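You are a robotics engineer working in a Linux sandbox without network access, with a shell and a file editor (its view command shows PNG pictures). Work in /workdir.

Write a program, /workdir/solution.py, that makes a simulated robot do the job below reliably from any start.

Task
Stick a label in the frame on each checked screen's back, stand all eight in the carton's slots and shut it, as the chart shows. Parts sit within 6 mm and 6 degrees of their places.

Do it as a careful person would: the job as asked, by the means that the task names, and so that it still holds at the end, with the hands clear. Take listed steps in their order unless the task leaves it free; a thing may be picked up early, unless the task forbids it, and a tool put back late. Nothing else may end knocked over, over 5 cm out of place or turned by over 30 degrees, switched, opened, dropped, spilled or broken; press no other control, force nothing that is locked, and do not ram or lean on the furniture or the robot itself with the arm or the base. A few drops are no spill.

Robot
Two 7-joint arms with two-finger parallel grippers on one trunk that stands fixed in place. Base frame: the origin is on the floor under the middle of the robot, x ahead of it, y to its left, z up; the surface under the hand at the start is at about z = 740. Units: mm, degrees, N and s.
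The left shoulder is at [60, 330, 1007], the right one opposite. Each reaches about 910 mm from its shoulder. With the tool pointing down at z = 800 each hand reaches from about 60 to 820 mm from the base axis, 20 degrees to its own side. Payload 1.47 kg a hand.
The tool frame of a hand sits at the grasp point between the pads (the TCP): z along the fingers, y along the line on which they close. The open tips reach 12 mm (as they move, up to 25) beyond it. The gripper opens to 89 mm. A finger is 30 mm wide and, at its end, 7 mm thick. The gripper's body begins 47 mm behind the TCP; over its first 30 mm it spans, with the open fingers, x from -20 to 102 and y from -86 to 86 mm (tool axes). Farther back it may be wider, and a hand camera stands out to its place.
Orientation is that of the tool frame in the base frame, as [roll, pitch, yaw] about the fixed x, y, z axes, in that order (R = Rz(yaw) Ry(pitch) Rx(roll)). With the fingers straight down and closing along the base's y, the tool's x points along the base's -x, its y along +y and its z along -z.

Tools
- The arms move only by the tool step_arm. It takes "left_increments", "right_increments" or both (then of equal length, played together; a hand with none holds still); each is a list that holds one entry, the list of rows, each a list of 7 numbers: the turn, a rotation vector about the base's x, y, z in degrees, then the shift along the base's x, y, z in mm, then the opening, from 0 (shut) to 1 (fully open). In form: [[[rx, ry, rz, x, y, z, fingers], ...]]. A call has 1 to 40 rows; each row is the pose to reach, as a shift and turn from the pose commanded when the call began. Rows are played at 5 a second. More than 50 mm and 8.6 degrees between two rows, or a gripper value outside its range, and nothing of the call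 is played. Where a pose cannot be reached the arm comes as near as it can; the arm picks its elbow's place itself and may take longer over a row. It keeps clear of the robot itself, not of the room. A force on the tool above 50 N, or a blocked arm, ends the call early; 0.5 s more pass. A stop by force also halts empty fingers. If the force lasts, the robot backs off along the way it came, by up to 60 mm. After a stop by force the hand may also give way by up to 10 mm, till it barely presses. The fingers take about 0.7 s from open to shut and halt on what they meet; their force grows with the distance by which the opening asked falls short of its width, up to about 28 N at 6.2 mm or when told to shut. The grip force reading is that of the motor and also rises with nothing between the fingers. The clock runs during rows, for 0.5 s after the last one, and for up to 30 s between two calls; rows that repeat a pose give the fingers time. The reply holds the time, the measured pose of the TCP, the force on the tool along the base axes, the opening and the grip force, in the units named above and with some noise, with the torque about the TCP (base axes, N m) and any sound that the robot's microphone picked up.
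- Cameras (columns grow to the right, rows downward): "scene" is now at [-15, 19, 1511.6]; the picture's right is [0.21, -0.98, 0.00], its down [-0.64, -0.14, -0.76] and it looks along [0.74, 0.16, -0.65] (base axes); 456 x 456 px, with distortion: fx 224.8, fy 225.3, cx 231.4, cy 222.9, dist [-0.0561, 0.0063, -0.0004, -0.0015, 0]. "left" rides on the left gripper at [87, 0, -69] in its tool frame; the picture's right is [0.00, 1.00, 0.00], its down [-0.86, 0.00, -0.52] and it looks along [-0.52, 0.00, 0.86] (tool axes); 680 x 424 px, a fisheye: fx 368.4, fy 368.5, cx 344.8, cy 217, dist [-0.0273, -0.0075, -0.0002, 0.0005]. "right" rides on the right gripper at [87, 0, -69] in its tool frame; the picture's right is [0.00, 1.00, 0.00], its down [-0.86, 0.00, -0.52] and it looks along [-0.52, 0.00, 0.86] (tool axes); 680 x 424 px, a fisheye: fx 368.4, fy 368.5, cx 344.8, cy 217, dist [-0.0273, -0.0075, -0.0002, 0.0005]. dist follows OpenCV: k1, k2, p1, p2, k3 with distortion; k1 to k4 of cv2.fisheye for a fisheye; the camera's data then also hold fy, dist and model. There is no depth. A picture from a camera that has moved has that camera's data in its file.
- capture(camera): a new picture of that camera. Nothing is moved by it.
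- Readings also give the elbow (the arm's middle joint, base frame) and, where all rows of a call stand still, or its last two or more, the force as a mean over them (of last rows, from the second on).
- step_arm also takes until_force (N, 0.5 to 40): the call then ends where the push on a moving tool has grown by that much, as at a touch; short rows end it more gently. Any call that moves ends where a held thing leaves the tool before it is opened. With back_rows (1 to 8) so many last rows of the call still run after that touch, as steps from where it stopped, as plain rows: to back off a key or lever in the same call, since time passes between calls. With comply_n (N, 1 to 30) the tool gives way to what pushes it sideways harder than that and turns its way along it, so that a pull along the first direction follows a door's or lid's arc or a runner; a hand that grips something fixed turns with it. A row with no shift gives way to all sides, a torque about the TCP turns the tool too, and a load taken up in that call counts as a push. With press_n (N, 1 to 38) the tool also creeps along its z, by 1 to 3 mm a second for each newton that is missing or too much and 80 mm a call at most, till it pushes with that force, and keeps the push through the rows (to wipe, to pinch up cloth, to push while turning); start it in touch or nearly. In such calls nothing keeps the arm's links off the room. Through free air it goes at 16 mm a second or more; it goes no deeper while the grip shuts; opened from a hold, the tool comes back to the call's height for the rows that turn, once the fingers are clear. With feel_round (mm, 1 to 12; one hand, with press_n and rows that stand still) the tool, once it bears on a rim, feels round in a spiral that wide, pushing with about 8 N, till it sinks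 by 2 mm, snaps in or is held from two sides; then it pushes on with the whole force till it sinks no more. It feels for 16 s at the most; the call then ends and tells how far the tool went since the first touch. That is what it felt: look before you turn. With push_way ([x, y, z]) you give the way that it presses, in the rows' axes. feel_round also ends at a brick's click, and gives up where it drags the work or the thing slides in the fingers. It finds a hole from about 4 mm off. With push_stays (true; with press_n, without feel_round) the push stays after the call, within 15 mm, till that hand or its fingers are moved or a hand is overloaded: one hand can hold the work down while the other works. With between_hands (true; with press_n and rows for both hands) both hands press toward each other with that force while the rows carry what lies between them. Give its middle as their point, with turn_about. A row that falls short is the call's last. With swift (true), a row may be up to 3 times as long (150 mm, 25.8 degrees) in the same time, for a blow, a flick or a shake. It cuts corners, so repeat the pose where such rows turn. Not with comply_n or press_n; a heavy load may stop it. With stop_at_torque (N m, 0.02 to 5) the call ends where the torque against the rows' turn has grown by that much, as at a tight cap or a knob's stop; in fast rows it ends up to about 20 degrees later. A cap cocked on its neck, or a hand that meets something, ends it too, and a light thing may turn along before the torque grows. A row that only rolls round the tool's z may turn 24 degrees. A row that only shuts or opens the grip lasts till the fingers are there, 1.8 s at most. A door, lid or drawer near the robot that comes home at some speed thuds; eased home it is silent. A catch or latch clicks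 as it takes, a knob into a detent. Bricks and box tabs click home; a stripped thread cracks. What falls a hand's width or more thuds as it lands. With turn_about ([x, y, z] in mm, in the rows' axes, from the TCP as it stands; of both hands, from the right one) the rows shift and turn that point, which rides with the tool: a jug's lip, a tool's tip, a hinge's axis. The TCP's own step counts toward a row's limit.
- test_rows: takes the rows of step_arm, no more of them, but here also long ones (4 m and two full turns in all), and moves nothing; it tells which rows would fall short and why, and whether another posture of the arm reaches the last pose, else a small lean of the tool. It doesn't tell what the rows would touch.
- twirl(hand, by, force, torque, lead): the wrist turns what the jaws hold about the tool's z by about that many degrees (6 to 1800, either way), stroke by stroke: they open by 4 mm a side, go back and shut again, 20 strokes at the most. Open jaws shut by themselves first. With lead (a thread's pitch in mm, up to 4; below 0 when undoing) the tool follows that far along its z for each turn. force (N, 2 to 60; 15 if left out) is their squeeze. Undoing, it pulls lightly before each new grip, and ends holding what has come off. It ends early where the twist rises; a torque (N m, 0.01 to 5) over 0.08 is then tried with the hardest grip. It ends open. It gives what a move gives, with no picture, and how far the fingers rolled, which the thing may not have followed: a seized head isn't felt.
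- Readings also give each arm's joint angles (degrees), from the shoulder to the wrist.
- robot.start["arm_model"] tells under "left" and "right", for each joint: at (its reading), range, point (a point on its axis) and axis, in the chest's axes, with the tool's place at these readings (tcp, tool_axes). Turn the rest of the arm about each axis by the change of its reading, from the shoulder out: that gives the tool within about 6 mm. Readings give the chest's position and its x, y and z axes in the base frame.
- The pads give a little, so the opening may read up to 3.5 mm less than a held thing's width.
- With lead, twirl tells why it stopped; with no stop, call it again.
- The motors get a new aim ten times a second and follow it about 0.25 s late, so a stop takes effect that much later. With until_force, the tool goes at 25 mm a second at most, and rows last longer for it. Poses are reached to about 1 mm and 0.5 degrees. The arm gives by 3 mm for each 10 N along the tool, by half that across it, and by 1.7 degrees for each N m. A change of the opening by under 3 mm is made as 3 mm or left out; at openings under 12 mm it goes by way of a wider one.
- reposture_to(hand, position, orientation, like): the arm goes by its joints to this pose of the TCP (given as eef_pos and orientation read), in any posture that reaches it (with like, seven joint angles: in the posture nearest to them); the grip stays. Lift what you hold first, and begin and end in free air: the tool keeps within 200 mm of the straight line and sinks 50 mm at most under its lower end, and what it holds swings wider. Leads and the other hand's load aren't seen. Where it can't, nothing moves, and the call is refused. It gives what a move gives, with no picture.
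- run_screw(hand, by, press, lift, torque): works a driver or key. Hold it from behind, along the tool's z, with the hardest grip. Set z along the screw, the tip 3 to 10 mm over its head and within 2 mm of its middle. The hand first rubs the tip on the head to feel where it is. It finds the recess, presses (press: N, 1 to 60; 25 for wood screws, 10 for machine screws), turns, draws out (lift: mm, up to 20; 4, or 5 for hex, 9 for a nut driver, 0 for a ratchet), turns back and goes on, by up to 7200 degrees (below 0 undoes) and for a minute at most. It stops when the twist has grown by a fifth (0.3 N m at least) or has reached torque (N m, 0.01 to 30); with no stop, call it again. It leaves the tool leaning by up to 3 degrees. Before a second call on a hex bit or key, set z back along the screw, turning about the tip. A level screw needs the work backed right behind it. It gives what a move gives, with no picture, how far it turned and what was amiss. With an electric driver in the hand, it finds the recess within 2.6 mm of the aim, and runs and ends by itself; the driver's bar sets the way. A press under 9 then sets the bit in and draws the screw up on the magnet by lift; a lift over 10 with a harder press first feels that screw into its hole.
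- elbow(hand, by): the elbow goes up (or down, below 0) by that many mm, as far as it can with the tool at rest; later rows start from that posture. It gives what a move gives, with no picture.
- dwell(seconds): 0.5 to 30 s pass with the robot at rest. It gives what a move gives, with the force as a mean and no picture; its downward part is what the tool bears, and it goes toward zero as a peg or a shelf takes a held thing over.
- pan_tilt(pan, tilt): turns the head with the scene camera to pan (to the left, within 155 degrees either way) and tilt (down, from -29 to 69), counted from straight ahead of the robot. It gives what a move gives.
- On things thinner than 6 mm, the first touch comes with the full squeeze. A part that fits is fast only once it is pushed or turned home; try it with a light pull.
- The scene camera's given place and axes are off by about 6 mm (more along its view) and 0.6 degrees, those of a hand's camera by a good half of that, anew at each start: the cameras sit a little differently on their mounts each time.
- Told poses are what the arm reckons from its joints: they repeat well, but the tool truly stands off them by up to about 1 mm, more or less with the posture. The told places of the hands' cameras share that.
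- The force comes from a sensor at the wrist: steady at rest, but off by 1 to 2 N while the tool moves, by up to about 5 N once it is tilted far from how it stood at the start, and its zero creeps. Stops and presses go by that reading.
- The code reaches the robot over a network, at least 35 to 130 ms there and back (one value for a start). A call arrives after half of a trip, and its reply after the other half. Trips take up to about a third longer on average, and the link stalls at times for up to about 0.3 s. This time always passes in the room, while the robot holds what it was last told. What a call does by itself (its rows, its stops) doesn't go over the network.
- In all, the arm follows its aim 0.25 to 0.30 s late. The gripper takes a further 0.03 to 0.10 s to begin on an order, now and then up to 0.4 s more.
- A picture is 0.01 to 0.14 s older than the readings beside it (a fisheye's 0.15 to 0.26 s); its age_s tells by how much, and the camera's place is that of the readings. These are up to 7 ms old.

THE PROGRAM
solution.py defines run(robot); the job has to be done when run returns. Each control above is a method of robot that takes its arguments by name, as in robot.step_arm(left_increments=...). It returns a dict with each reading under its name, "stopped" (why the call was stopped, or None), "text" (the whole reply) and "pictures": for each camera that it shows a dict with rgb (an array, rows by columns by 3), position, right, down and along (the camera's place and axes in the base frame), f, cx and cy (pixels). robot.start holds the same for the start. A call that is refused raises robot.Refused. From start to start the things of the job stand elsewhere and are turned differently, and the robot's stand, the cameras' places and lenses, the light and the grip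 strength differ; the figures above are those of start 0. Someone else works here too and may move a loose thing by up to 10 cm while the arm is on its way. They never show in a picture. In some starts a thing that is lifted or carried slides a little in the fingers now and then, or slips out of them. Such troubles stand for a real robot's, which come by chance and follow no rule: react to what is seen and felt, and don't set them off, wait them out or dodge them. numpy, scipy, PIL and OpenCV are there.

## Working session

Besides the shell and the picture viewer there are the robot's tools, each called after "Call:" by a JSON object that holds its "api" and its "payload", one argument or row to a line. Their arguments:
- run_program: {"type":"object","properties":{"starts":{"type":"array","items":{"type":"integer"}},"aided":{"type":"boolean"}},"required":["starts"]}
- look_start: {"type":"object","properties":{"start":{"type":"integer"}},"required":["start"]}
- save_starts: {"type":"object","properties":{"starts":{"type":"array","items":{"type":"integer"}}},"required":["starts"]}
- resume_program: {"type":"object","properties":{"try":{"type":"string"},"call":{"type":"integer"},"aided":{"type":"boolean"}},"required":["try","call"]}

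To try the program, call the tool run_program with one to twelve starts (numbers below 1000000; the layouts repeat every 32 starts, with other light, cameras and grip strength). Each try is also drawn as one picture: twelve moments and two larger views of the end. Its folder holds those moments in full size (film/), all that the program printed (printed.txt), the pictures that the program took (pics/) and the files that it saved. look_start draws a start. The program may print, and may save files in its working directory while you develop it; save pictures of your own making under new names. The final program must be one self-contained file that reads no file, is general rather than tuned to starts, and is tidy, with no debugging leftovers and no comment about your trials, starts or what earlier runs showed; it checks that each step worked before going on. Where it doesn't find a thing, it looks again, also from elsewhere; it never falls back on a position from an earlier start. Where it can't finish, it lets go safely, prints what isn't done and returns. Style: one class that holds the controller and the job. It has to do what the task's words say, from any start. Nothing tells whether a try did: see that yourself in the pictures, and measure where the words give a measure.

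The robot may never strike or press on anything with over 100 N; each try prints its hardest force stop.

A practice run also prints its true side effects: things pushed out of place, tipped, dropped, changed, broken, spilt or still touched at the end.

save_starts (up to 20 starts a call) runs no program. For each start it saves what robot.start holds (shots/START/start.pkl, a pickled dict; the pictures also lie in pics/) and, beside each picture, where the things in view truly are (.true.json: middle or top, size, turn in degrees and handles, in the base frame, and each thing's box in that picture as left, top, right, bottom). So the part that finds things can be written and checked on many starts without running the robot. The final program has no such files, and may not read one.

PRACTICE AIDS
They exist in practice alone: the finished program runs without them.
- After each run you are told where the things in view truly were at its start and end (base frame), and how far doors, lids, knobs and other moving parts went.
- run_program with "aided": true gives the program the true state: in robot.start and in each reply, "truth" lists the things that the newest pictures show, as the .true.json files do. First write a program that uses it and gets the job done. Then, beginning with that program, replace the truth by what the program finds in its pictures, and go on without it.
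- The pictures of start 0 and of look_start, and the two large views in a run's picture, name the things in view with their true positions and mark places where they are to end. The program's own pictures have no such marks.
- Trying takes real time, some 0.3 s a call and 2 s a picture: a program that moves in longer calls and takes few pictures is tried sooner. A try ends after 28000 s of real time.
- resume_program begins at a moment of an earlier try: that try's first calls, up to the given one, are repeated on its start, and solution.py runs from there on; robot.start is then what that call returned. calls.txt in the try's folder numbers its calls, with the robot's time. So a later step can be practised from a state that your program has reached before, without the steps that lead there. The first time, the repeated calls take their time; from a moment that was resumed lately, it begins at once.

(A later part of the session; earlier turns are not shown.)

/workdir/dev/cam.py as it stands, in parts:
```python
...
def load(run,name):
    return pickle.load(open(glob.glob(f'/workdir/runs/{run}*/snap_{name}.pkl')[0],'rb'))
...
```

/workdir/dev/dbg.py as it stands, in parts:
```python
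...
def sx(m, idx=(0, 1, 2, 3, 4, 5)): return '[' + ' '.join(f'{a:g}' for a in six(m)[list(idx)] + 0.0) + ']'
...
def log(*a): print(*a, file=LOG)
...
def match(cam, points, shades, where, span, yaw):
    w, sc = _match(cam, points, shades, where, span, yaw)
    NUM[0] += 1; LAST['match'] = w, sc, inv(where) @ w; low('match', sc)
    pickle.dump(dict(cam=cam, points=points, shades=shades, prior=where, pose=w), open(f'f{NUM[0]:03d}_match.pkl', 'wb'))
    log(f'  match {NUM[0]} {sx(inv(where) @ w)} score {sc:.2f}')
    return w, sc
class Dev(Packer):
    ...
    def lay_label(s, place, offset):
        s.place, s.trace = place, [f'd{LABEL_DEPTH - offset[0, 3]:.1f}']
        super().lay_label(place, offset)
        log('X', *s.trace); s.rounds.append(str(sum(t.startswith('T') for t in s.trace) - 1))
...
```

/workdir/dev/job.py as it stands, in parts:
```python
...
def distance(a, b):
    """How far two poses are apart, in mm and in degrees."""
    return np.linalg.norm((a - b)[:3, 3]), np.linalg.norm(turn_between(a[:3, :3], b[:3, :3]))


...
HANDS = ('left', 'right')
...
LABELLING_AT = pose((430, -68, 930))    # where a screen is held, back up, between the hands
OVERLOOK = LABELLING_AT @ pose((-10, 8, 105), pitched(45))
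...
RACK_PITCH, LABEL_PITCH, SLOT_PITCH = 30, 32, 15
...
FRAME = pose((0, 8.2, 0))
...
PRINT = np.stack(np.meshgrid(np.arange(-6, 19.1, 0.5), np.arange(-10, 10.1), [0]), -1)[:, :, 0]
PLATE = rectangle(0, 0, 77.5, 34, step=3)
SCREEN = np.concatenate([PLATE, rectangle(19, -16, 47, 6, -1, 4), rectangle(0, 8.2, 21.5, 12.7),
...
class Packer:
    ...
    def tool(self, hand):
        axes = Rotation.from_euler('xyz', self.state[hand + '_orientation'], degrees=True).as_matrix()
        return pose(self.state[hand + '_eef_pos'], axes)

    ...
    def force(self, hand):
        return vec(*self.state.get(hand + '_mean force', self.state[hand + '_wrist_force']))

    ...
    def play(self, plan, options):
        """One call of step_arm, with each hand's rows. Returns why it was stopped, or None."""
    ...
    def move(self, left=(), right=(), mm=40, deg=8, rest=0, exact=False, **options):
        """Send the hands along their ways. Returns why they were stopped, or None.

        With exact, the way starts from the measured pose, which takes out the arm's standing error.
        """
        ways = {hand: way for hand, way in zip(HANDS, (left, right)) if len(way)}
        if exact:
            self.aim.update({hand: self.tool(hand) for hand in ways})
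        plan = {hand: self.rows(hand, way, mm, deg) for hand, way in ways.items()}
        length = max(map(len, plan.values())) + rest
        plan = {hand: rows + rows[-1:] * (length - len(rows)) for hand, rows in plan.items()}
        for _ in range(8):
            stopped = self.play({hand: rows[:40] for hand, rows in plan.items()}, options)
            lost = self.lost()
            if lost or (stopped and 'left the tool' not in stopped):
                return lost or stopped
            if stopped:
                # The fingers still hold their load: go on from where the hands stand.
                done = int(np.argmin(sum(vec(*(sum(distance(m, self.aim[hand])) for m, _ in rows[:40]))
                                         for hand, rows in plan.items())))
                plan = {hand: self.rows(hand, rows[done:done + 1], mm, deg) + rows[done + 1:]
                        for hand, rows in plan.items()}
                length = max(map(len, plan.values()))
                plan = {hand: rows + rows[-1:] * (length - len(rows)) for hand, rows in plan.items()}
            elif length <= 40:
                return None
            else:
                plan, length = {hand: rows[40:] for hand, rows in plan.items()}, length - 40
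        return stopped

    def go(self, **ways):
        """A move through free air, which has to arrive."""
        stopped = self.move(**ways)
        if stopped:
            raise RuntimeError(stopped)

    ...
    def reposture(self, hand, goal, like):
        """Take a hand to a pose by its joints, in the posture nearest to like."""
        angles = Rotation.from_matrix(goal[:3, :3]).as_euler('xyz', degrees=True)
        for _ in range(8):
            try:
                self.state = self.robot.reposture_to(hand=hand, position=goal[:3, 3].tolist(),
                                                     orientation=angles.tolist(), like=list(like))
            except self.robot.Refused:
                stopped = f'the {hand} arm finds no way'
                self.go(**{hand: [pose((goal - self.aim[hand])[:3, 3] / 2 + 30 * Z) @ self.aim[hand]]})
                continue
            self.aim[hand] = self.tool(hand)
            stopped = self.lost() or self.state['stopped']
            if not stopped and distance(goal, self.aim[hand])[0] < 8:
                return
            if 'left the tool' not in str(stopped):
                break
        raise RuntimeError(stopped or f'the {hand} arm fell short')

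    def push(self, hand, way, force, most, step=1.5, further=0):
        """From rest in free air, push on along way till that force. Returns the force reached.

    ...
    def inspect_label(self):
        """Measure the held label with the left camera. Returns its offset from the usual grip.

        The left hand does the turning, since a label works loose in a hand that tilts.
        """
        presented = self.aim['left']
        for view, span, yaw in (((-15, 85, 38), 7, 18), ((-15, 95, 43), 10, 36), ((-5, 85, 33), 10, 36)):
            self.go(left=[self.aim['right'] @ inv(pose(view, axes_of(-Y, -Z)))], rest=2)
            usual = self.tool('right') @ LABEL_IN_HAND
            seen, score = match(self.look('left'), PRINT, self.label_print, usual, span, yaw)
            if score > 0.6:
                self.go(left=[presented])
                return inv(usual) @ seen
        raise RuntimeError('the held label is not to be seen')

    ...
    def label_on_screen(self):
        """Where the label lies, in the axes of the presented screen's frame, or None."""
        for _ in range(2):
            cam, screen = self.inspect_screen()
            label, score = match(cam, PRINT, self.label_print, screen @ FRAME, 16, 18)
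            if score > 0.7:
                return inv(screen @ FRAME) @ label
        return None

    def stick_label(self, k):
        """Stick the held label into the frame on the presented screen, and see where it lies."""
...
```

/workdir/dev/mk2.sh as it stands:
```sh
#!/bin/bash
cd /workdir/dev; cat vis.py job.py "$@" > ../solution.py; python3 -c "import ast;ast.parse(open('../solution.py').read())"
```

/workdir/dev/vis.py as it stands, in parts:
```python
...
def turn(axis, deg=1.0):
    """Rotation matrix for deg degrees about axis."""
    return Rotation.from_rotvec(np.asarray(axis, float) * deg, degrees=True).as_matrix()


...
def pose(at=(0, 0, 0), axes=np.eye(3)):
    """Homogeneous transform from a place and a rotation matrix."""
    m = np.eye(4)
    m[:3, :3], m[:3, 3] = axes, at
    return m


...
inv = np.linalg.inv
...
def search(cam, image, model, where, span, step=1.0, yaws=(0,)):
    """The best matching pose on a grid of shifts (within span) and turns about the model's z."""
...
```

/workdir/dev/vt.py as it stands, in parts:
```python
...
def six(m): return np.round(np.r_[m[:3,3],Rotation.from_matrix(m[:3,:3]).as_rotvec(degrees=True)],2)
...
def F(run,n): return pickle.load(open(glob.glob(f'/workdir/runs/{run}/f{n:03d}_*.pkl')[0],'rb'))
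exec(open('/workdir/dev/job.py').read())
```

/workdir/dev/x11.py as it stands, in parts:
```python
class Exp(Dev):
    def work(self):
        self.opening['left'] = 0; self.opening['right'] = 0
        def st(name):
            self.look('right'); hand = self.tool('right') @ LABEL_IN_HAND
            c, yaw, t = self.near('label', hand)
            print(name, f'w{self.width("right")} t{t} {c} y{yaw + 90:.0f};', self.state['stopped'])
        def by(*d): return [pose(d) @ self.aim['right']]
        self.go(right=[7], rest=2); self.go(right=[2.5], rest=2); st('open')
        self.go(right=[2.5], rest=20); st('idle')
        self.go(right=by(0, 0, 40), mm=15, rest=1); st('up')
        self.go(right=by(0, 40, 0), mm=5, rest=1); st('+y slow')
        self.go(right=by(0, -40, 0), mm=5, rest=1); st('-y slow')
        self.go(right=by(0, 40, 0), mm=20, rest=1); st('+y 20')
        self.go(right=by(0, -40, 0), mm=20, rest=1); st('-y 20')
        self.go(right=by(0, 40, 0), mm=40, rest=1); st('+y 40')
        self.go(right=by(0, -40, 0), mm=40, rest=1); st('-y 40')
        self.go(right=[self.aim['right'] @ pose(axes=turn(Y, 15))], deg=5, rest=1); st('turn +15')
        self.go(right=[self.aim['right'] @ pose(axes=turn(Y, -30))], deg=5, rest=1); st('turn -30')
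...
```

Call:
{"api": "resume_program", "payload": {
  "try": "069_start12",
  "call": 83,
  "aided": true
}}

```text
start 12: the program ran to its end; ended at 162 s after 23 calls; force stops 0; side effects: lcd is still touched; lcd label is still touched; picture: runs/071_start12/film.png
truly, at the start (base frame, mm): checked screen middle [355.0, 380.0, 783.0], turned 0.0 degrees; stock label middle [437.0, -78.0, 815.0], turned -90.0 degrees; checked screen middle [385.0, 380.0, 783.0], turned 0.0 degrees; stock label middle [437.0, -110.0, 815.0], turned -90.0 degrees; checked screen middle [415.0, 380.0, 783.0], turned 0.0 degrees; stock label middle [437.0, -142.0, 815.0], turned -90.0 degrees; checked screen middle [445.0, 380.0, 783.0], turned 0.0 degrees; stock label middle [437.0, -174.0, 815.0], turned -90.0 degrees; checked screen middle [475.0, 380.0, 783.0], turned 0.0 degrees; stock label middle [437.0, -206.0, 815.0], turned -90.0 degrees; checked screen middle [505.0, 380.0, 783.0], turned 0.0 degrees; stock label middle [437.0, -238.0, 815.0], turned -90.0 degrees; checked screen middle [535.0, 380.0, 783.0], turned 0.0 degrees; stock label middle [437.0, -270.0, 815.0], turned -90.0 degrees; checked screen middle [565.0, 380.0, 783.0], turned 0.0 degrees; stock label middle [437.0, -302.0, 815.0], turned -90.0 degrees
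truly, at the end (base frame, mm): checked screen middle [560.0, 99.0, 781.0], turned 0.0 degrees; stock label middle [437.0, -78.0, 815.0], turned -90.0 degrees; checked screen middle [385.0, 380.0, 883.0], turned -11.0 degrees; stock label middle [437.0, -110.0, 815.0], turned -90.0 degrees; checked screen middle [415.0, 380.0, 783.0], turned 0.0 degrees; stock label middle [437.0, -142.0, 815.0], turned -90.0 degrees; checked screen middle [445.0, 380.0, 783.0], turned 0.0 degrees; stock label middle [437.0, -174.0, 815.0], turned -90.0 degrees; checked screen middle [475.0, 380.0, 783.0], turned 0.0 degrees; stock label middle [437.0, -206.0, 815.0], turned -90.0 degrees; checked screen middle [505.0, 380.0, 783.0], turned 0.0 degrees; stock label middle [437.0, -238.0, 815.0], turned -90.0 degrees; checked screen middle [535.0, 380.0, 783.0], turned 0.0 degrees; checked screen middle [565.0, 380.0, 783.0], turned 0.0 degrees; stock label middle [558.0, 100.0, 792.0], turned -58.0 degrees; slotted screen carton left dust flap middle [504.0, 203.0, 837.0], turned to 142.0 degrees (shut 0.0, open 150.0)
truly, parts that move: slotted screen carton left dust flap turns from 0 (shut) to 150 (open) degrees: 142 at the start, 142 to 142 on the way, 142 at the end
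open w3.2 t0 [71.7, 31.6, -77.4] y0; None
idle w3.2 t0 [71.7, 31.6, -77.4] y0; None
up w3.2 t0 [99.7, 30.8, -106.1] y0; None
+y slow w3.2 t0 [99.4, -9.1, -106.3] y0; None
-y slow w3.2 t0 [99.3, 31.5, -106.2] y0; None
+y 20 w3.2 t0 [99.8, -9.1, -105.5] y0; None
-y 20 w3.2 t0 [99.5, 31.8, -106.3] y0; None
+y 40 w3.2 t0 [99.0, -9.0, -105.4] y0; None
-y 40 w3.2 t0 [99.7, 31.8, -105.4] y0; None
turn +15 w3.2 t0 [102.9, -4.5, -106.2] y0; None
turn -30 w3.2 t0 [86.4, 65.5, -106.7] y0; None
```

```bash
cd /workdir/dev; sed -i "s/self.go(right=\[7\], rest=2); self.go(right=\[2.5\], rest=2); st('open')/self.go(right=[7], rest=2); st('open')/; s/self.go(right=\[2.5\], rest=20)/self.go(right=[7], rest=20)/" x11.py; ./mk2.sh dbg.py x11.py
```

```text
(no output)
```

Call:
{"api": "resume_program", "payload": {
  "try": "069_start12",
  "call": 83,
  "aided": true
}}

```text
start 12: the program ran to its end; ended at 160 s after 22 calls; force stops 0; side effects: lcd is still touched; lcd label is still touched; picture: runs/072_start12/film.png
truly, at the start (base frame, mm): checked screen middle [355.0, 380.0, 783.0], turned 0.0 degrees; stock label middle [437.0, -78.0, 815.0], turned -90.0 degrees; checked screen middle [385.0, 380.0, 783.0], turned 0.0 degrees; stock label middle [437.0, -110.0, 815.0], turned -90.0 degrees; checked screen middle [415.0, 380.0, 783.0], turned 0.0 degrees; stock label middle [437.0, -142.0, 815.0], turned -90.0 degrees; checked screen middle [445.0, 380.0, 783.0], turned 0.0 degrees; stock label middle [437.0, -174.0, 815.0], turned -90.0 degrees; checked screen middle [475.0, 380.0, 783.0], turned 0.0 degrees; stock label middle [437.0, -206.0, 815.0], turned -90.0 degrees; checked screen middle [505.0, 380.0, 783.0], turned 0.0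 degrees; stock label middle [437.0, -238.0, 815.0], turned -90.0 degrees; checked screen middle [535.0, 380.0, 783.0], turned 0.0 degrees; stock label middle [437.0, -270.0, 815.0], turned -90.0 degrees; checked screen middle [565.0, 380.0, 783.0], turned 0.0 degrees; stock label middle [437.0, -302.0, 815.0], turned -90.0 degrees
truly, at the end (base frame, mm): checked screen middle [560.0, 99.0, 781.0], turned 0.0 degrees; stock label middle [437.0, -78.0, 815.0], turned -90.0 degrees; checked screen middle [385.0, 380.0, 883.0], turned -10.0 degrees; stock label middle [437.0, -110.0, 815.0], turned -90.0 degrees; checked screen middle [415.0, 380.0, 783.0], turned 0.0 degrees; stock label middle [437.0, -142.0, 815.0], turned -90.0 degrees; checked screen middle [445.0, 380.0, 783.0], turned 0.0 degrees; stock label middle [437.0, -174.0, 815.0], turned -90.0 degrees; checked screen middle [475.0, 380.0, 783.0], turned 0.0 degrees; stock label middle [437.0, -206.0, 815.0], turned -90.0 degrees; checked screen middle [505.0, 380.0, 783.0], turned 0.0 degrees; stock label middle [437.0, -238.0, 815.0], turned -90.0 degrees; checked screen middle [535.0, 380.0, 783.0], turned 0.0 degrees; stock label middle [438.0, -289.0, 958.0], turned -118.0 degrees; checked screen middle [565.0, 380.0, 783.0], turned 0.0 degrees; stock label middle [558.0, 100.0, 792.0], turned -58.0 degrees
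truly, parts that move: slotted screen carton left dust flap turns from 0 (shut) to 150 (open) degrees: 142 at the start, 142 to 142 on the way, 142 at the end
open w7.6 t0 [71.7, 31.6, -77.4] y0; None
idle w7.6 t45 [1.5, -3.7, -3.0] y-7; None
up w7.6 t45 [2.0, -4.0, -4.0] y-9; None
+y slow w7.6 t45 [2.5, -4.4, -3.6] y-11; None
-y slow w7.6 t45 [2.5, -6.1, -3.0] y-13; None
+y 20 w7.6 t44 [2.7, -6.3, -3.1] y-13; None
-y 20 w7.6 t45 [2.9, -7.0, -3.3] y-14; None
+y 40 w7.6 t45 [2.5, -7.1, -3.4] y-14; None
-y 40 w7.6 t45 [3.0, -7.8, -3.1] y-15; None
turn +15 w7.6 t44 [3.3, -7.6, -3.5] y-5; None
turn -30 w7.6 t44 [2.7, -7.8, -3.9] y-29; None
```

```bash
cd /workdir/dev; cat > e21.py <<'EOF'
from vt import *
import time
for n in (18,19):
    d=F('069_start12',n); t=time.time()
    w,sc=match(d['cam'],d['points'],d['shades'],d['prior'],22,51)
    print(n,six(inv(d['prior'])@w),sc,time.time()-t)
EOF
python3 e21.py; sed -n '/    def move/,/    def push/p' job.py | head -5; grep -n "match(" job.py
```

```text
18 [  2.12 -18.74   0.    -0.     0.   -45.  ] 0.94014704 7.428243398666382
19 [  2.12 -19.09   0.    -0.     0.   -45.  ] 0.93933743 8.76234483718872
    def move(self, left=(), right=(), mm=40, deg=8, rest=0, exact=False, **options):
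        """Send the hands along their ways. Returns why they were stopped, or None.

        With exact, the way starts from the measured pose, which takes out the arm's standing error.
        """
492:            seen, score = match(self.look('left'), PRINT, self.label_print, usual, span, yaw)
535:            label, score = match(cam, PRINT, self.label_print, screen @ FRAME, 16, 18)
```

```bash
cd /workdir/dev; python3 - <<'EOF'
s=open('/workdir/dev/job.py').read()
def rep(a,b):
    global s
    assert s.count(a)==1,(a,s.count(a))
    s=s.replace(a,b)
rep('''    def move(self, left=()''','''    def tighten(self):
        """Shut the fingers again on a load that has begun to slip. Returns what is lost, or None."""
        loads = zip(HANDS, (self.held, self.label_home))
        plan = {hand: [(self.aim[hand], 0)] * 3 for hand, load in loads if load is not None}
        if plan:
            self.play(plan, {})
        return self.lost()

    def move(self, left=()''')
rep('''            lost = self.lost()
            if lost or (stopped and 'left the tool' not in stopped):
                return lost or stopped
            if stopped:
''','''            slipping = 'left the tool' in str(stopped)
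            lost = self.lost() or (slipping and self.tighten())
            if lost or (stopped and not slipping):
                return lost or stopped
            if slipping:
''')
rep('''            if 'left the tool' not in str(stopped):
                break
''','''            if 'left the tool' not in str(stopped):
                break
            lost = self.tighten()
            if lost:
                raise RuntimeError(lost)
''')
rep("((-15, 85, 38), 7, 18), ((-15, 95, 43), 10, 36), ((-5, 85, 33), 10, 36))","((-15, 85, 38), 7, 18), ((-15, 95, 43), 22, 54), ((-5, 85, 33), 22, 54))")
rep('''            if score > 0.6:
                self.go(left=[presented])''','''            if score > ALIKE:
                self.go(left=[presented])''')
rep("if score > 0.7:","if score > ALIKE:")
rep("PLATE = rectangle","ALIKE = 0.75                            # least correlation of two views of the same print\nPLATE = rectangle")
open('/workdir/dev/job.py','w').write(s)
EOF
cat > x11.py <<'EOF'
class Exp(Dev):
    def work(self):
        R = '/workdir/runs/069_start12/'
        d = pickle.load(open(R + 'state_cycle1.pkl', 'rb')); d.pop('aim'); self.__dict__.update(d)
        self.opening = {'left': 0, 'right': 0}
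        self.label_print = pickle.load(open(R + 'f018_match.pkl', 'rb'))['shades']
        self.held = self.as_gripped = inv(self.tool('left')) @ LABELLING_AT
        self.label_home = self.dispenser @ pose((0, LABEL_PITCH * (1 - 3.5), 0))
        self.stick_label(1)
        print(sx(self.off), self.trace, self.errs)
def run(robot):
    Exp(robot).work()
EOF
./mk2.sh dbg.py x11.py
```

```text
(no output)
```

Call:
{"api": "resume_program", "payload": {
  "try": "069_start12",
  "call": 86,
  "aided": true
}}

```text
start 12: the program ran to its end; ended at 215 s after 41 calls; force stops 0; side effects: lcd is still touched; picture: runs/073_start12/film.png
truly, at the start (base frame, mm): checked screen middle [355.0, 380.0, 783.0], turned 0.0 degrees; stock label middle [437.0, -78.0, 815.0], turned -90.0 degrees; checked screen middle [385.0, 380.0, 783.0], turned 0.0 degrees; stock label middle [437.0, -110.0, 815.0], turned -90.0 degrees; checked screen middle [415.0, 380.0, 783.0], turned 0.0 degrees; stock label middle [437.0, -142.0, 815.0], turned -90.0 degrees; checked screen middle [445.0, 380.0, 783.0], turned 0.0 degrees; stock label middle [437.0, -174.0, 815.0], turned -90.0 degrees; checked screen middle [475.0, 380.0, 783.0], turned 0.0 degrees; stock label middle [437.0, -206.0, 815.0], turned -90.0 degrees; checked screen middle [505.0, 380.0, 783.0], turned 0.0 degrees; stock label middle [437.0, -238.0, 815.0], turned -90.0 degrees; checked screen middle [535.0, 380.0, 783.0], turned 0.0 degrees; stock label middle [437.0, -270.0, 815.0], turned -90.0 degrees; checked screen middle [565.0, 380.0, 783.0], turned 0.0 degrees; stock label middle [437.0, -302.0, 815.0], turned -90.0 degrees
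truly, at the end (base frame, mm): checked screen middle [560.0, 99.0, 781.0], turned 0.0 degrees; stock label middle [437.0, -78.0, 815.0], turned -90.0 degrees; checked screen middle [430.0, -67.0, 928.0], turned -90.0 degrees; stock label middle [437.0, -110.0, 815.0], turned -90.0 degrees; checked screen middle [415.0, 380.0, 783.0], turned 0.0 degrees; stock label middle [437.0, -142.0, 815.0], turned -90.0 degrees; checked screen middle [445.0, 380.0, 783.0], turned 0.0 degrees; stock label middle [437.0, -174.0, 815.0], turned -90.0 degrees; checked screen middle [475.0, 380.0, 783.0], turned 0.0 degrees; stock label middle [437.0, -206.0, 815.0], turned -90.0 degrees; checked screen middle [505.0, 380.0, 783.0], turned 0.0 degrees; stock label middle [437.0, -238.0, 815.0], turned -90.0 degrees; checked screen middle [535.0, 380.0, 783.0], turned 0.0 degrees; stock label middle [430.0, -59.0, 929.0], turned -91.0 degrees; slotted screen carton right dust flap middle [505.0, -4.0, 837.0], turned to 142.0 degrees (shut 0.0, open 150.0); slotted screen carton lid middle [615.0, 100.0, 879.0], turned to 126.2 degrees (shut 0.0, open 175.0)
truly, parts that move: slotted screen carton left dust flap turns from 0 (shut) to 150 (open) degrees: 142 at the start, 142 to 142 on the way, 142 at the end; slotted screen carton right dust flap turns from 0 (shut) to 150 (open) degrees: 142 at the start, 142 to 142 on the way, 142 at the end; slotted screen carton lid turns from 0 (shut) to 175 (open) degrees: 126.2 at the start, 126.2 to 126.2 on the way, 126.2 at the end
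[1.9 -18.9 0 0 0 -44.5] ['d4.9', 'T F3.0 z11.4 w24.3 |', 'n F0.1 z12.0 w23.6 |', 'T F3.9 z0.2 w31.5 |'] ['[0.2 -0.5 -1]']
```

```bash
cd /workdir/dev; grep "lay_label" ../runs/073_start12/log.txt | sed 's/stick_label\/stick_label\///; s/lay_label\/lay_label/lay/' | cut -c1-130 | head -14; grep "184.8" ../runs/069_start12/calls.txt; cat > x11.py <<'EOF'
class Exp(Dev):
    def play(s, plan, options):
        r = super().play(plan, options)
        s.worst = max(s.worst, np.linalg.norm(s.force('right')), np.linalg.norm(s.force('left') - s.f0)); s.dev = max(s.dev, distance(plan['right'][-1][0], s.tool('right'))[0])
        return r
    def work(self):
        self.opening = {'left': 0, 'right': 32}; self.worst = self.dev = 0; self.f0 = self.force('left')
        self.held = self.as_gripped = inv(self.tool('left')) @ LABELLING_AT
        for x, y, yaw in ((2, 10, 22), (2, 15, 33), (2, 19, 44)):
            self.worst = self.dev = 0
            try:
                self.lay_label(pose((429.3, -66.3, 929.6)) @ FRAME, pose((x, y, 0), turn(Z, yaw)))
            except RuntimeError as e: print(e)
            print(yaw, self.worst, self.dev, self.trace)
            self.go(right=[OVERLOOK])
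def run(robot):
    Exp(robot).work()
EOF
./mk2.sh dbg.py x11.py
```

```text
t=163.6 lay right [406.6, -73.6, 983.8] err [-0.2 -0.7 0.1 0.1 0.1 0.1] F [-0.9  1.2 -0.3] w 0.4 q [96, -78, -79, 158, -111, 29, -
t=165.0 lay right [407.0, -73.8, 973.8] err [0.2 0.8 -0.7 0 -0.1 0.1] F [-0.9  1.3 -0.1] w 0.4 q [96, -78, -81, 158, -114, 29, -11
t=166.3 lay right [407.0, -73.9, 973.8] err [0.1 0.8 -0.8 0.1 -0.1 0.1] F [-0.93  1.22 -0.13] w 23.9 q [96, -78, -81, 158, -114, 2
t=168.6 lay right [418.1, -73.3, 964.7] err [0.4 0.6 -0.5 -0.1 0 0] F [-1.   0.7  0.2] w 23.9 q [102, -78, -78, 148, -69, 39, -27]
t=170.5 lay right [423.6, -72.9, 961.9] err [0.5 0.2 0 -0.4 -0.2 -0.1] F [-1.37  0.5   0.48] w 23.9 q [108, -81, -78, 141, -56, 49
t=172.0 lay/push/push right [423.5, -73.1, 961.3] err [0.7 0.4 -0.5 -0.4 -0.1 -0.1] F [-1.6   0.52  1.46] w 23.9 q [107, -81, -78,
t=173.5 lay/push/push right [423.3, -73.0, 960.7] err [0.9 0.4 -0.6 -0.4 -0.1 -0.1] F [-1.68  0.66  2.1 ] w 23.9 q [107, -81, -78,
t=174.9 lay/push/push right [423.3, -73.1, 960.3] err [0.9 0.5 -0.7 -0.4 -0.1 -0.1] F [-1.65  0.76  2.57] w 23.9 q [107, -81, -78,
t=176.4 lay/push/push right [423.2, -73.3, 959.6] err [0.6 0.5 -0.8 -0.4 -0.1 -0.1] F [-1.79  0.78  2.42] w 24.3 q [107, -81, -78,
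t=177.9 lay/push/push right [423.2, -73.4, 959.2] err [0.6 0.6 -0.9 -0.4 -0.1 -0.1] F [-1.81  0.89  2.72] w 24.3 q [107, -81, -78,
t=179.5 lay/push/push right [423.1, -73.5, 958.8] err [0.6 0.7 -1 -0.4 -0.1 -0.1] F [-1.78  0.92  2.91] w 24.3 q [107, -81, -78, 1
t=181.0 lay/push/push right [422.7, -73.8, 958.6] err [0.6 0.4 -1.5 -0.5 -0.1 -0.1] F [-1.56  0.82  2.84] w 24.9 q [107, -81, -78,
t=182.4 lay/push/push right [422.8, -73.7, 957.4] err [0.2 0.6 -0.9 -0.2 -0.2 0.2] F [-1.21  0.46  3.11] w 24.3 q [107, -81, -78, 
t=183.9 lay/push/push right [423.0, -73.7, 957.5] err [0.6 1 -1.3 -0.2 -0.1 0.2] F [-1.47  0.68  3.22] w 24.3 q [107, -81, -78, 14
110 184.8 s step_arm
```

Call:
{"api": "resume_program", "payload": {
  "try": "069_start12",
  "call": 110,
  "aided": true
}}

```text
start 12: the program ran to its end; ended at 458 s after 174 calls; force stops 0; side effects: lcd is still touched; picture: runs/074_start12/film.png
truly, at the start (base frame, mm): checked screen middle [355.0, 380.0, 783.0], turned 0.0 degrees; stock label middle [437.0, -78.0, 815.0], turned -90.0 degrees; checked screen middle [385.0, 380.0, 783.0], turned 0.0 degrees; stock label middle [437.0, -110.0, 815.0], turned -90.0 degrees; checked screen middle [415.0, 380.0, 783.0], turned 0.0 degrees; stock label middle [437.0, -142.0, 815.0], turned -90.0 degrees; checked screen middle [445.0, 380.0, 783.0], turned 0.0 degrees; stock label middle [437.0, -174.0, 815.0], turned -90.0 degrees; checked screen middle [475.0, 380.0, 783.0], turned 0.0 degrees; stock label middle [437.0, -206.0, 815.0], turned -90.0 degrees; checked screen middle [505.0, 380.0, 783.0], turned 0.0 degrees; stock label middle [437.0, -238.0, 815.0], turned -90.0 degrees; checked screen middle [535.0, 380.0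, 783.0], turned 0.0 degrees; stock label middle [437.0, -270.0, 815.0], turned -90.0 degrees; checked screen middle [565.0, 380.0, 783.0], turned 0.0 degrees; stock label middle [437.0, -302.0, 815.0], turned -90.0 degrees
truly, at the end (base frame, mm): stock label middle [437.0, -78.0, 815.0], turned -90.0 degrees; checked screen middle [429.0, -67.0, 928.0], turned -90.0 degrees; checked screen middle [415.0, 380.0, 783.0], turned 0.0 degrees; stock label middle [437.0, -142.0, 815.0], turned -90.0 degrees; checked screen middle [445.0, 380.0, 783.0], turned 0.0 degrees; stock label middle [437.0, -174.0, 815.0], turned -90.0 degrees; checked screen middle [475.0, 380.0, 783.0], turned 0.0 degrees; stock label middle [437.0, -206.0, 815.0], turned -90.0 degrees; checked screen middle [505.0, 380.0, 783.0], turned 0.0 degrees; stock label middle [437.0, -238.0, 815.0], turned -90.0 degrees; checked screen middle [535.0, 380.0, 783.0], turned 0.0 degrees; stock label middle [433.0, -69.0, 929.0], turned -105.0 degrees; checked screen middle [565.0, 380.0, 783.0], turned 0.0 degrees; slotted screen carton right dust flap middle [505.0, -4.0, 837.0], turned to 142.0 degrees (shut 0.0, open 150.0); slotted screen carton lid middle [615.0, 100.0, 879.0], turned to 126.2 degrees (shut 0.0, open 175.0); slotted screen carton middle [506.0, 100.0, 781.0], turned -90.0 degrees
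truly, parts that move: slotted screen carton left dust flap turns from 0 (shut) to 150 (open) degrees: 142 at the start, 142 to 142 on the way, 142 at the end; slotted screen carton right dust flap turns from 0 (shut) to 150 (open) degrees: 142 at the start, 142 to 142 on the way, 142 at the end; slotted screen carton lid turns from 0 (shut) to 175 (open) degrees: 126.2 at the start, 126.2 to 126.2 on the way, 126.2 at the end
22 4.950323221770473 3.0903209105412115 ['d4.8', 'T F3.8 z5.8 w23.9 |', 'T F2.9 z6.1 w23.9 |', 'T F4.0 z5.7 w24.3 |', 'T F4.1 z5.6 w23.9 |', 'T F4.5 z5.4 w24.3 |', 'T F4.1 z-0.1 w32.5 |']
33 4.672515382532196 2.4880947563083087 ['d4.8', 'T F2.8 z8.3 w23.9 |', 'T F3.0 z8.2 w23.9 |', 'T F4.1 z7.8 w23.9 |', 'T F3.9 z7.9 w23.9 |', 'T F4.1 z7.9 w23.9 |', 'T F4.2 z-0.3 w31.9 |']
44 6.930209232050645 4.000645655311951 ['d4.8', 'T F2.5 z13.7 w23.9 |', 'T F2.9 z13.2 w23.9 |', 'T F4.4 z12.5 w23.9 |', 'T F3.7 z12.5 w23.9 |', 'T F4.1 z12.3 w23.9 |', 'T F3.8 z0.0 w31.9 |']
```

```bash
cd /workdir/runs; grep -H "^LABEL 0" 03[6-9]_*/log.txt 040*/log.txt 06[79]*/log.txt | sed 's/\/log.txt:LABEL 0//' | cut -c1-120; for s in 8 9; do grep -m1 -A0 "fit 5 other" 069_start$s/log.txt; grep -m1 "survey right" 069_start$s/log.txt | cut -c1-60; grep -m3 "SCREEN \[" 069_start$s/log.txt; grep -m1 "LABEL \[" 069_start$s/log.txt;  grep -m1 "LABEL_ROW" 069_start$s/log.txt; done
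```

```text
036_start14 lean 0 held [-0.9 -0.3 0] inhand [0.7 0 0] 0.92 -> label [-1.4 -1.6 0.5] 0.93
036_start34 lean 0 held [-3.7 1.5 0.1] inhand [-0.5 -3 -0.5] 0.92 -> label [-2 2.2 -1] 0.94
036_start4 lean 5 held [0.9 0.4 -0.2] inhand [-1 -1 0] 0.94 -> label [2.3 1.4 -0.5] 0.94
036_start45 lean 30 held [-0.5 -0.1 -0.7] inhand [-0.4 2.5 1] 0.94 -> label [-0.6 -1.5 -0.5] 0.95
037_start3 lean 0 held [-0.6 0.7 -0.3] inhand [-1.2 1.1 -3.5] 0.94 -> label [0.2 -1.8 -3] 0.94
037_start36 lean 5 held [1.9 2.3 -0.1] inhand [-1.2 0.7 1] 0.94 -> label [1.5 -0.7 1.5] 0.94
037_start7 lean 0 held [-0.5 0.5 -0.2] inhand [0.8 -1 2] 0.94 -> label [-1.5 -0.2 0.5] 0.94
038_start4 lean 5 held [0.7 1 0] inhand [-0.5 -0.5 2] 0.94 -> label [1.7 0.6 0.5] 0.94
038_start7 lean 0 held [-0.3 0.2 -0.3] inhand [1 -0.2 1.5] 0.94 -> label [0.7 1.3 0.5] 0.94
039_start36 lean 5 held [4 -1.2 3.8] inhand [-0.8 1.2 2] 0.94 -> label [1 0.3 0.5] 0.94
039_start39 lean 0 held [-2.1 1.8 0.2] inhand [0.2 -5 -3] 0.93 -> label [-1.1 2.1 -4] 0.94
039_start4 lean 5 held [0.9 0.7 0] inhand [-0.8 -1 -2.5] 0.94 -> label [1.2 -1.1 -2.5] 0.94
040_start36 lean 5 held [2 2.3 -0.2] inhand [-2.3 -0.4 -2.5] 0.94 -> label [1.7 0.6 0.5] 0.94
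040_start4 lean 5 held [1.2 1 0.1] inhand [-1.2 -0.5 0.5] 0.94 -> label [1 -0.6 -0.5] 0.94
067_start0 lean 0 held [1.3 -1.3 -0.4] inhand [-0.5 1.8 0.5] 0.93 -> label [1.2 -2.2 0] 0.93
067_start5 lean 0 held [0.1 0.4 -0.1] inhand [0.6 1 -2.5] 0.94 -> label [-0.6 -1.5 -0.5] 0.95
069_start12 lean 0 held [0 1.9 0] inhand [0 -3.2 0.5] 0.94 -> label [-1.3 1.8 0] 0.95
069_start13 lean 30 held [0.7 1.1 0.1] inhand [-2 -0.2 -0.5] 0.94 -> label [0.3 0.2 0] 0.95
069_start8 lean 0 held [-2 3.3 -0.4] inhand [-0.8 -4 1] 0.94 -> label [-0.5 4.5 -0.5] 0.94
069_start9 lean 0 held [-1 3.2 -0.2] inhand [-1.2 -4.3 1.5] 0.93 -> label [0.8 3.3 0.5] 0.94
  fit 5 other [375.5 -228.2 1054.2 0.1 179.9 -0.1] share 1.00
t=3.4 survey right [373.9, -230.1, 1055.5] err [0.6 -0.2 0 0
  fit 11 SCREEN [428.9 -63.8 930.6 0.4 0.4 -0.3] share 0.88
  fit 12 SCREEN [428.9 -64.6 930.3 0.2 0.4 -0.2] share 0.75
  fit 19 SCREEN [428.1 -64.6 930.1 0.5 0.2 -0.6] share 0.87
  fit 8 LABEL [486.8 -399.5 815.5 0 0 -0.4] share 1.00
  fit 7 LABEL_ROW [486.8 -291.4 815.5 0 0 -0.1] share 1.00
  fit 5 other [426 -179.8 1056.5 0.1 180 -0.1] share 1.00
t=3.3 survey right [424.0, -180.1, 1055.6] err [0.1 -0.5 -0.
  fit 11 SCREEN [429.2 -65.8 930.1 0.3 0.3 -0.1] share 0.88
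  fit 12 SCREEN [429.2 -65.2 930 0.3 0.4 0.1] share 0.76
  fit 19 SCREEN [428.3 -64.5 930.3 0.6 0.5 -0.6] share 0.88
  fit 8 LABEL [537.3 -349.1 815.5 0 0 -0.5] share 0.84
  fit 7 LABEL_ROW [534.4 -241.6 815.5 0 0 0] share 0.95
```

```bash
cd /workdir/runs; python3 - <<'EOF'
import re,glob,numpy as np
for d in sorted(glob.glob('06[79]_start*')):
    out=[]
    for l in open(d+'/log.txt'):
        m=re.search(r'inspect_label left \[.*?, .*?, (.*?)\]',l)
        if m: lz=float(m[1])
        m=re.search(r'SCREEN \[(\S+) (\S+) (\S+) (\S+) (\S+)',l)
        if m: sz=float(m[3]); rx=float(m[4])
        m=re.search(r'^X .*T F(\S+) z(\S+) w3\S+ \|$',l)
        if m:
            z=float(m[2])+(float(m[1])-4)*0.5
            out.append((z, z+sz+0.14*rx-(lz+1.5)))
    o=np.array(out); print(d, o.mean(0).round(1), o.std(0).round(1))
EOF
```

```text
067_start0 [-1.2  0.3] [0.3 0.5]
067_start5 [-0.7  0.6] [0.4 0.6]
069_start12 [0.3 0.2] [0.3 0.4]
069_start13 [-0.6 -0.4] [0.2 0.4]
069_start8 [0.1 0.3] [0.3 0.2]
069_start9 [0.2 0.3] [0.2 0.3]
```

```bash
cd /workdir/dev; ls; wc -l vis.py job.py dbg.py; cat mk2.sh; cat vis.py
```

```text
base.py
bun.py
cam.py
clo.py
crop.py
dbg.py
e1.py
e10.py
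e11.py
e12.py
e13.py
e14.py
e15.py
e16.py
e17.py
e2.py
e20.py
e21.py
e3.py
e4.py
e5.py
e6.py
e7.py
e8.py
e9.py
hts.py
job.py
job_v1.py
job_v2.py
job_v3.py
job_v4.py
k1.py
k2.py
k3.py
k4.py
k5.py
k6.py
k7.py
k8.py
kin.py
kinb.py
mk.sh
mk2.sh
p1.py
p2.py
show.py
v1.py
view.py
vis.py
vt.py
x1.py
x10.py
x11.py
x12.py
x13.py
x14.py
x2.py
x3.py
x4.py
x5.py
x6.py
x7.py
x8.py
x9.py
  190 vis.py
  750 job.py
  110 dbg.py
 1050 total
#!/bin/bash
cd /workdir/dev; cat vis.py job.py "$@" > ../solution.py; python3 -c "import ast;ast.parse(open('../solution.py').read())"
import cv2
import numpy as np
from scipy.spatial.transform import Rotation

X, Y, Z = np.eye(3)


def vec(*a):
    return np.array(a, float)


def sin(deg):
    return np.sin(np.radians(deg))


def cos(deg):
    return np.cos(np.radians(deg))


def turn(axis, deg=1.0):
    """Rotation matrix for deg degrees about axis."""
    return Rotation.from_rotvec(np.asarray(axis, float) * deg, degrees=True).as_matrix()


def turn_between(a, b):
    """Rotation vector (degrees, outer axes) that takes orientation a to b."""
    return Rotation.from_matrix(b @ a.T).as_rotvec(degrees=True)


def pose(at=(0, 0, 0), axes=np.eye(3)):
    """Homogeneous transform from a place and a rotation matrix."""
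    m = np.eye(4)
    m[:3, :3], m[:3, 3] = axes, at
    return m


def apply(m, points):
    return np.asarray(points, float) @ m[:3, :3].T + m[:3, 3]


inv = np.linalg.inv


def project(cam, points):
    """Pixels at which base-frame points show in a picture."""
    c = apply(inv(cam['pose']), points)
    k = cam['dist']
    if cam['model'] == 'fisheye':
        r = np.hypot(c[..., 0], c[..., 1]) + 1e-9
        t = np.arctan2(r, c[..., 2])
        s = t * (1 + k[0] * t**2 + k[1] * t**4 + k[2] * t**6 + k[3] * t**8) / r
    else:
        depth = np.maximum(c[..., 2], 1e-3)
        r2 = np.minimum((c[..., 0]**2 + c[..., 1]**2) / depth**2, 4)
        s = (1 + k[0] * r2 + k[1] * r2**2) / depth
    return np.stack([cam['cx'] + cam['f'] * c[..., 0] * s, cam['cy'] + cam['fy'] * c[..., 1] * s], -1)


def sample(image, uv):
    """Interpolated values of an image; NaN outside it."""
    flat = uv.reshape(-1, 2).astype(np.float32)
    pad = np.zeros((-len(flat) % 1000, 2), np.float32)
    values = cv2.remap(image, np.r_[flat, pad].reshape(-1, 1000, 2), None, cv2.INTER_LINEAR,
                       borderValue=(np.nan,) * 4)
    return values.reshape(-1, *image.shape[2:])[:len(flat)].reshape(*uv.shape[:-1], *image.shape[2:])


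def channel(cam, weights=(1, 1, 1)):
    """A lightly smoothed mix of the picture's colours."""
    mix = cam['rgb'].astype(np.float32) @ np.float32(weights) / np.sum(weights)
    return cv2.GaussianBlur(mix.astype(np.float32), (0, 0), 0.7)


def edge(a, b, bright, step=2.0):
    """Model of a straight edge: rows of (point, direction, way to its brighter side)."""
    a, b = vec(*a), vec(*b)
    length = np.linalg.norm(b - a)
    n = max(2, round(length / step))
    return np.array([(a + (b - a) * (i + 0.5) / n, (b - a) / length, bright) for i in range(n)], float)


def in_picture(cam, model, where):
    """Pixels of a model's points, and the unit normals toward the brighter side."""
    point, along, bright = model[:, 0], model[:, 1], model[:, 2]
    uv = project(cam, apply(where, point))
    tangent = project(cam, apply(where, point + 0.2 * along)) - uv
    normal = tangent[:, ::-1] * (1, -1) / (np.linalg.norm(tangent, axis=1, keepdims=True) + 1e-9)
    side = project(cam, apply(where, point + 0.2 * bright)) - uv
    return uv, normal * np.sign(np.sum(normal * side, 1, keepdims=True))


def scan(cam, image, model, where, shifts, gap=2.0):
    """How well the model's edges match the picture, for each shift in the model's axes."""
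    _, normal = in_picture(cam, model, where)
    uv = project(cam, apply(where, model[None, :, 0] + shifts[:, None]))
    light, dark = sample(image, uv + gap * normal), sample(image, uv - gap * normal)
    return np.nan_to_num(np.clip((light - dark) / (light + dark + 10) / 0.08, -1, 1)).mean(1)


def search(cam, image, model, where, span, step=1.0, yaws=(0,)):
    """The best matching pose on a grid of shifts (within span) and turns about the model's z."""
    grid = np.meshgrid(*[np.arange(-s, s + step / 2, step) for s in span])
    shifts = np.stack(grid, -1).reshape(-1, 3)
    best = (-2, where)
    for yaw in yaws:
        turned = where @ pose(axes=turn(Z, yaw))
        score = scan(cam, image, model, turned, shifts)
        if score.max() > best[0]:
            best = score.max(), turned @ pose(shifts[score.argmax()])
    return best[1]


def fit(views, model, where, spread, reach=5.0):
    """Refine a model's pose on the edges in one or more (picture, channel) views.

    spread: how far each of the three shifts and three turns may be off. Returns the
    pose and, for each point in each view, 1 if it lies on an edge, 0 if not, NaN if unseen.
    """
    spread = vec(*spread)
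    x = np.zeros(6)

    def placed(x):
        return where @ pose(x[:3] * spread[:3], turn(x[3:] * spread[3:]))

    for r in (reach, reach, 3, 3, 2, 2):
        offsets = np.arange(-r - 1, r + 1.01, 0.5)
        slopes, misses, found = [], [], []
        for cam, image in views:
            uv, normal = in_picture(cam, model, placed(x))
            line = uv[:, None] + normal[:, None] * offsets[:, None]
            aside = normal[:, None, ::-1] * (1, -1)
            profile = sum(sample(image, line + k * aside) for k in (-1.2, 0, 1.2)) / 3
            seen = np.isfinite(profile).all(1)
            profile = np.nan_to_num(profile)
            rise = (profile[:, 2:] - profile[:, :-2]) / (profile.mean(1, keepdims=True) + 10)
            k = 1 + (rise * np.exp(-(offsets[1:-1] / (2 * r))**2))[:, 1:-1].argmax(1)
            a, b, c = (rise[np.arange(len(k)), k + d] for d in (-1, 0, 1))
            misses.append(offsets[k + 1] + 0.25 * np.clip((a - c) / np.minimum(a - 2 * b + c, -1e-6), -2, 2))
            found.append(np.where(seen, np.clip(b / 0.04 - 0.5, 0, 1), np.nan))
            moved = [project(cam, apply(placed(x + 0.01 * d), model[:, 0])) - uv for d in np.eye(6)]
            slopes.append(np.sum(np.stack(moved, 1) * normal[:, None], 2) / 0.01)
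        slope, miss, found = np.concatenate(slopes), np.concatenate(misses), np.concatenate(found)
        dx = np.zeros(6)
        for scale in (r, r / 2, r / 4, 0.5):
            weight = np.nan_to_num(found) / (1 + ((miss - slope @ dx) / scale)**2)**2
            dx = np.linalg.solve(slope.T @ (slope * weight[:, None]) + np.eye(6), slope.T @ (weight * miss) - x)
        x += dx
    return placed(x), np.where(np.isnan(found), np.nan, (found > 0.5) & (np.abs(miss - slope @ dx) < 1))


def share(on_edge):
    """The part of a model's points that were seen on an edge."""
    return np.nansum(on_edge) / len(on_edge)


def pattern(cam, points):
    """The print on a grid of points (rows, columns), free of shading along the rows."""
    shades = np.log(np.nan_to_num(sample(channel(cam), project(cam, points))) + 10)
    shades -= shades.mean(-2, keepdims=True)
    return shades / (shades.std((-2, -1), keepdims=True) + 0.005)


def match(cam, points, wanted, where, span, yaw):
    """Find a flat pattern near a pose. Returns its pose and the correlation."""
    for step, across, yaws in ((1.0, span, np.arange(-yaw, yaw + 1, 3)), (0.25, 1, np.arange(-2.5, 2.6, 0.5))):
        line = np.arange(-across, across + step / 2, step)
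        shifts = np.stack(np.meshgrid(line, line, [0]), -1).reshape(-1, 3)
        best = (-2, where)
        for angle in yaws:
            turned = where @ pose(axes=turn(Z, angle))
            score = (pattern(cam, apply(turned, points + shifts[:, None, None])) * wanted).mean((1, 2))
            if score.max() > best[0]:
                best = score.max(), turned @ pose(shifts[score.argmax()])
        where = best[1]
    return where, best[0]


def rectangle(x, y, half_x, half_y, inside=1, step=2.0, trim=1.5):
    """Edges of a rectangle in the plane z = 0 that is brighter (1) or darker (-1) than its ground."""
    a, b = half_x - trim, half_y - trim
    return np.concatenate(
        [edge((x + s * half_x, y - b, 0), (x + s * half_x, y + b, 0), -s * inside * X, step) for s in (1, -1)]
        + [edge((x - a, y + s * half_y, 0), (x + a, y + s * half_y, 0), -s * inside * Y, step) for s in (1, -1)])


def moved(model, m):
    """An edge model carried along by a transform."""
    out = model @ m[:3, :3].T
    out[:, 0] += m[:3, 3]
    return out
```

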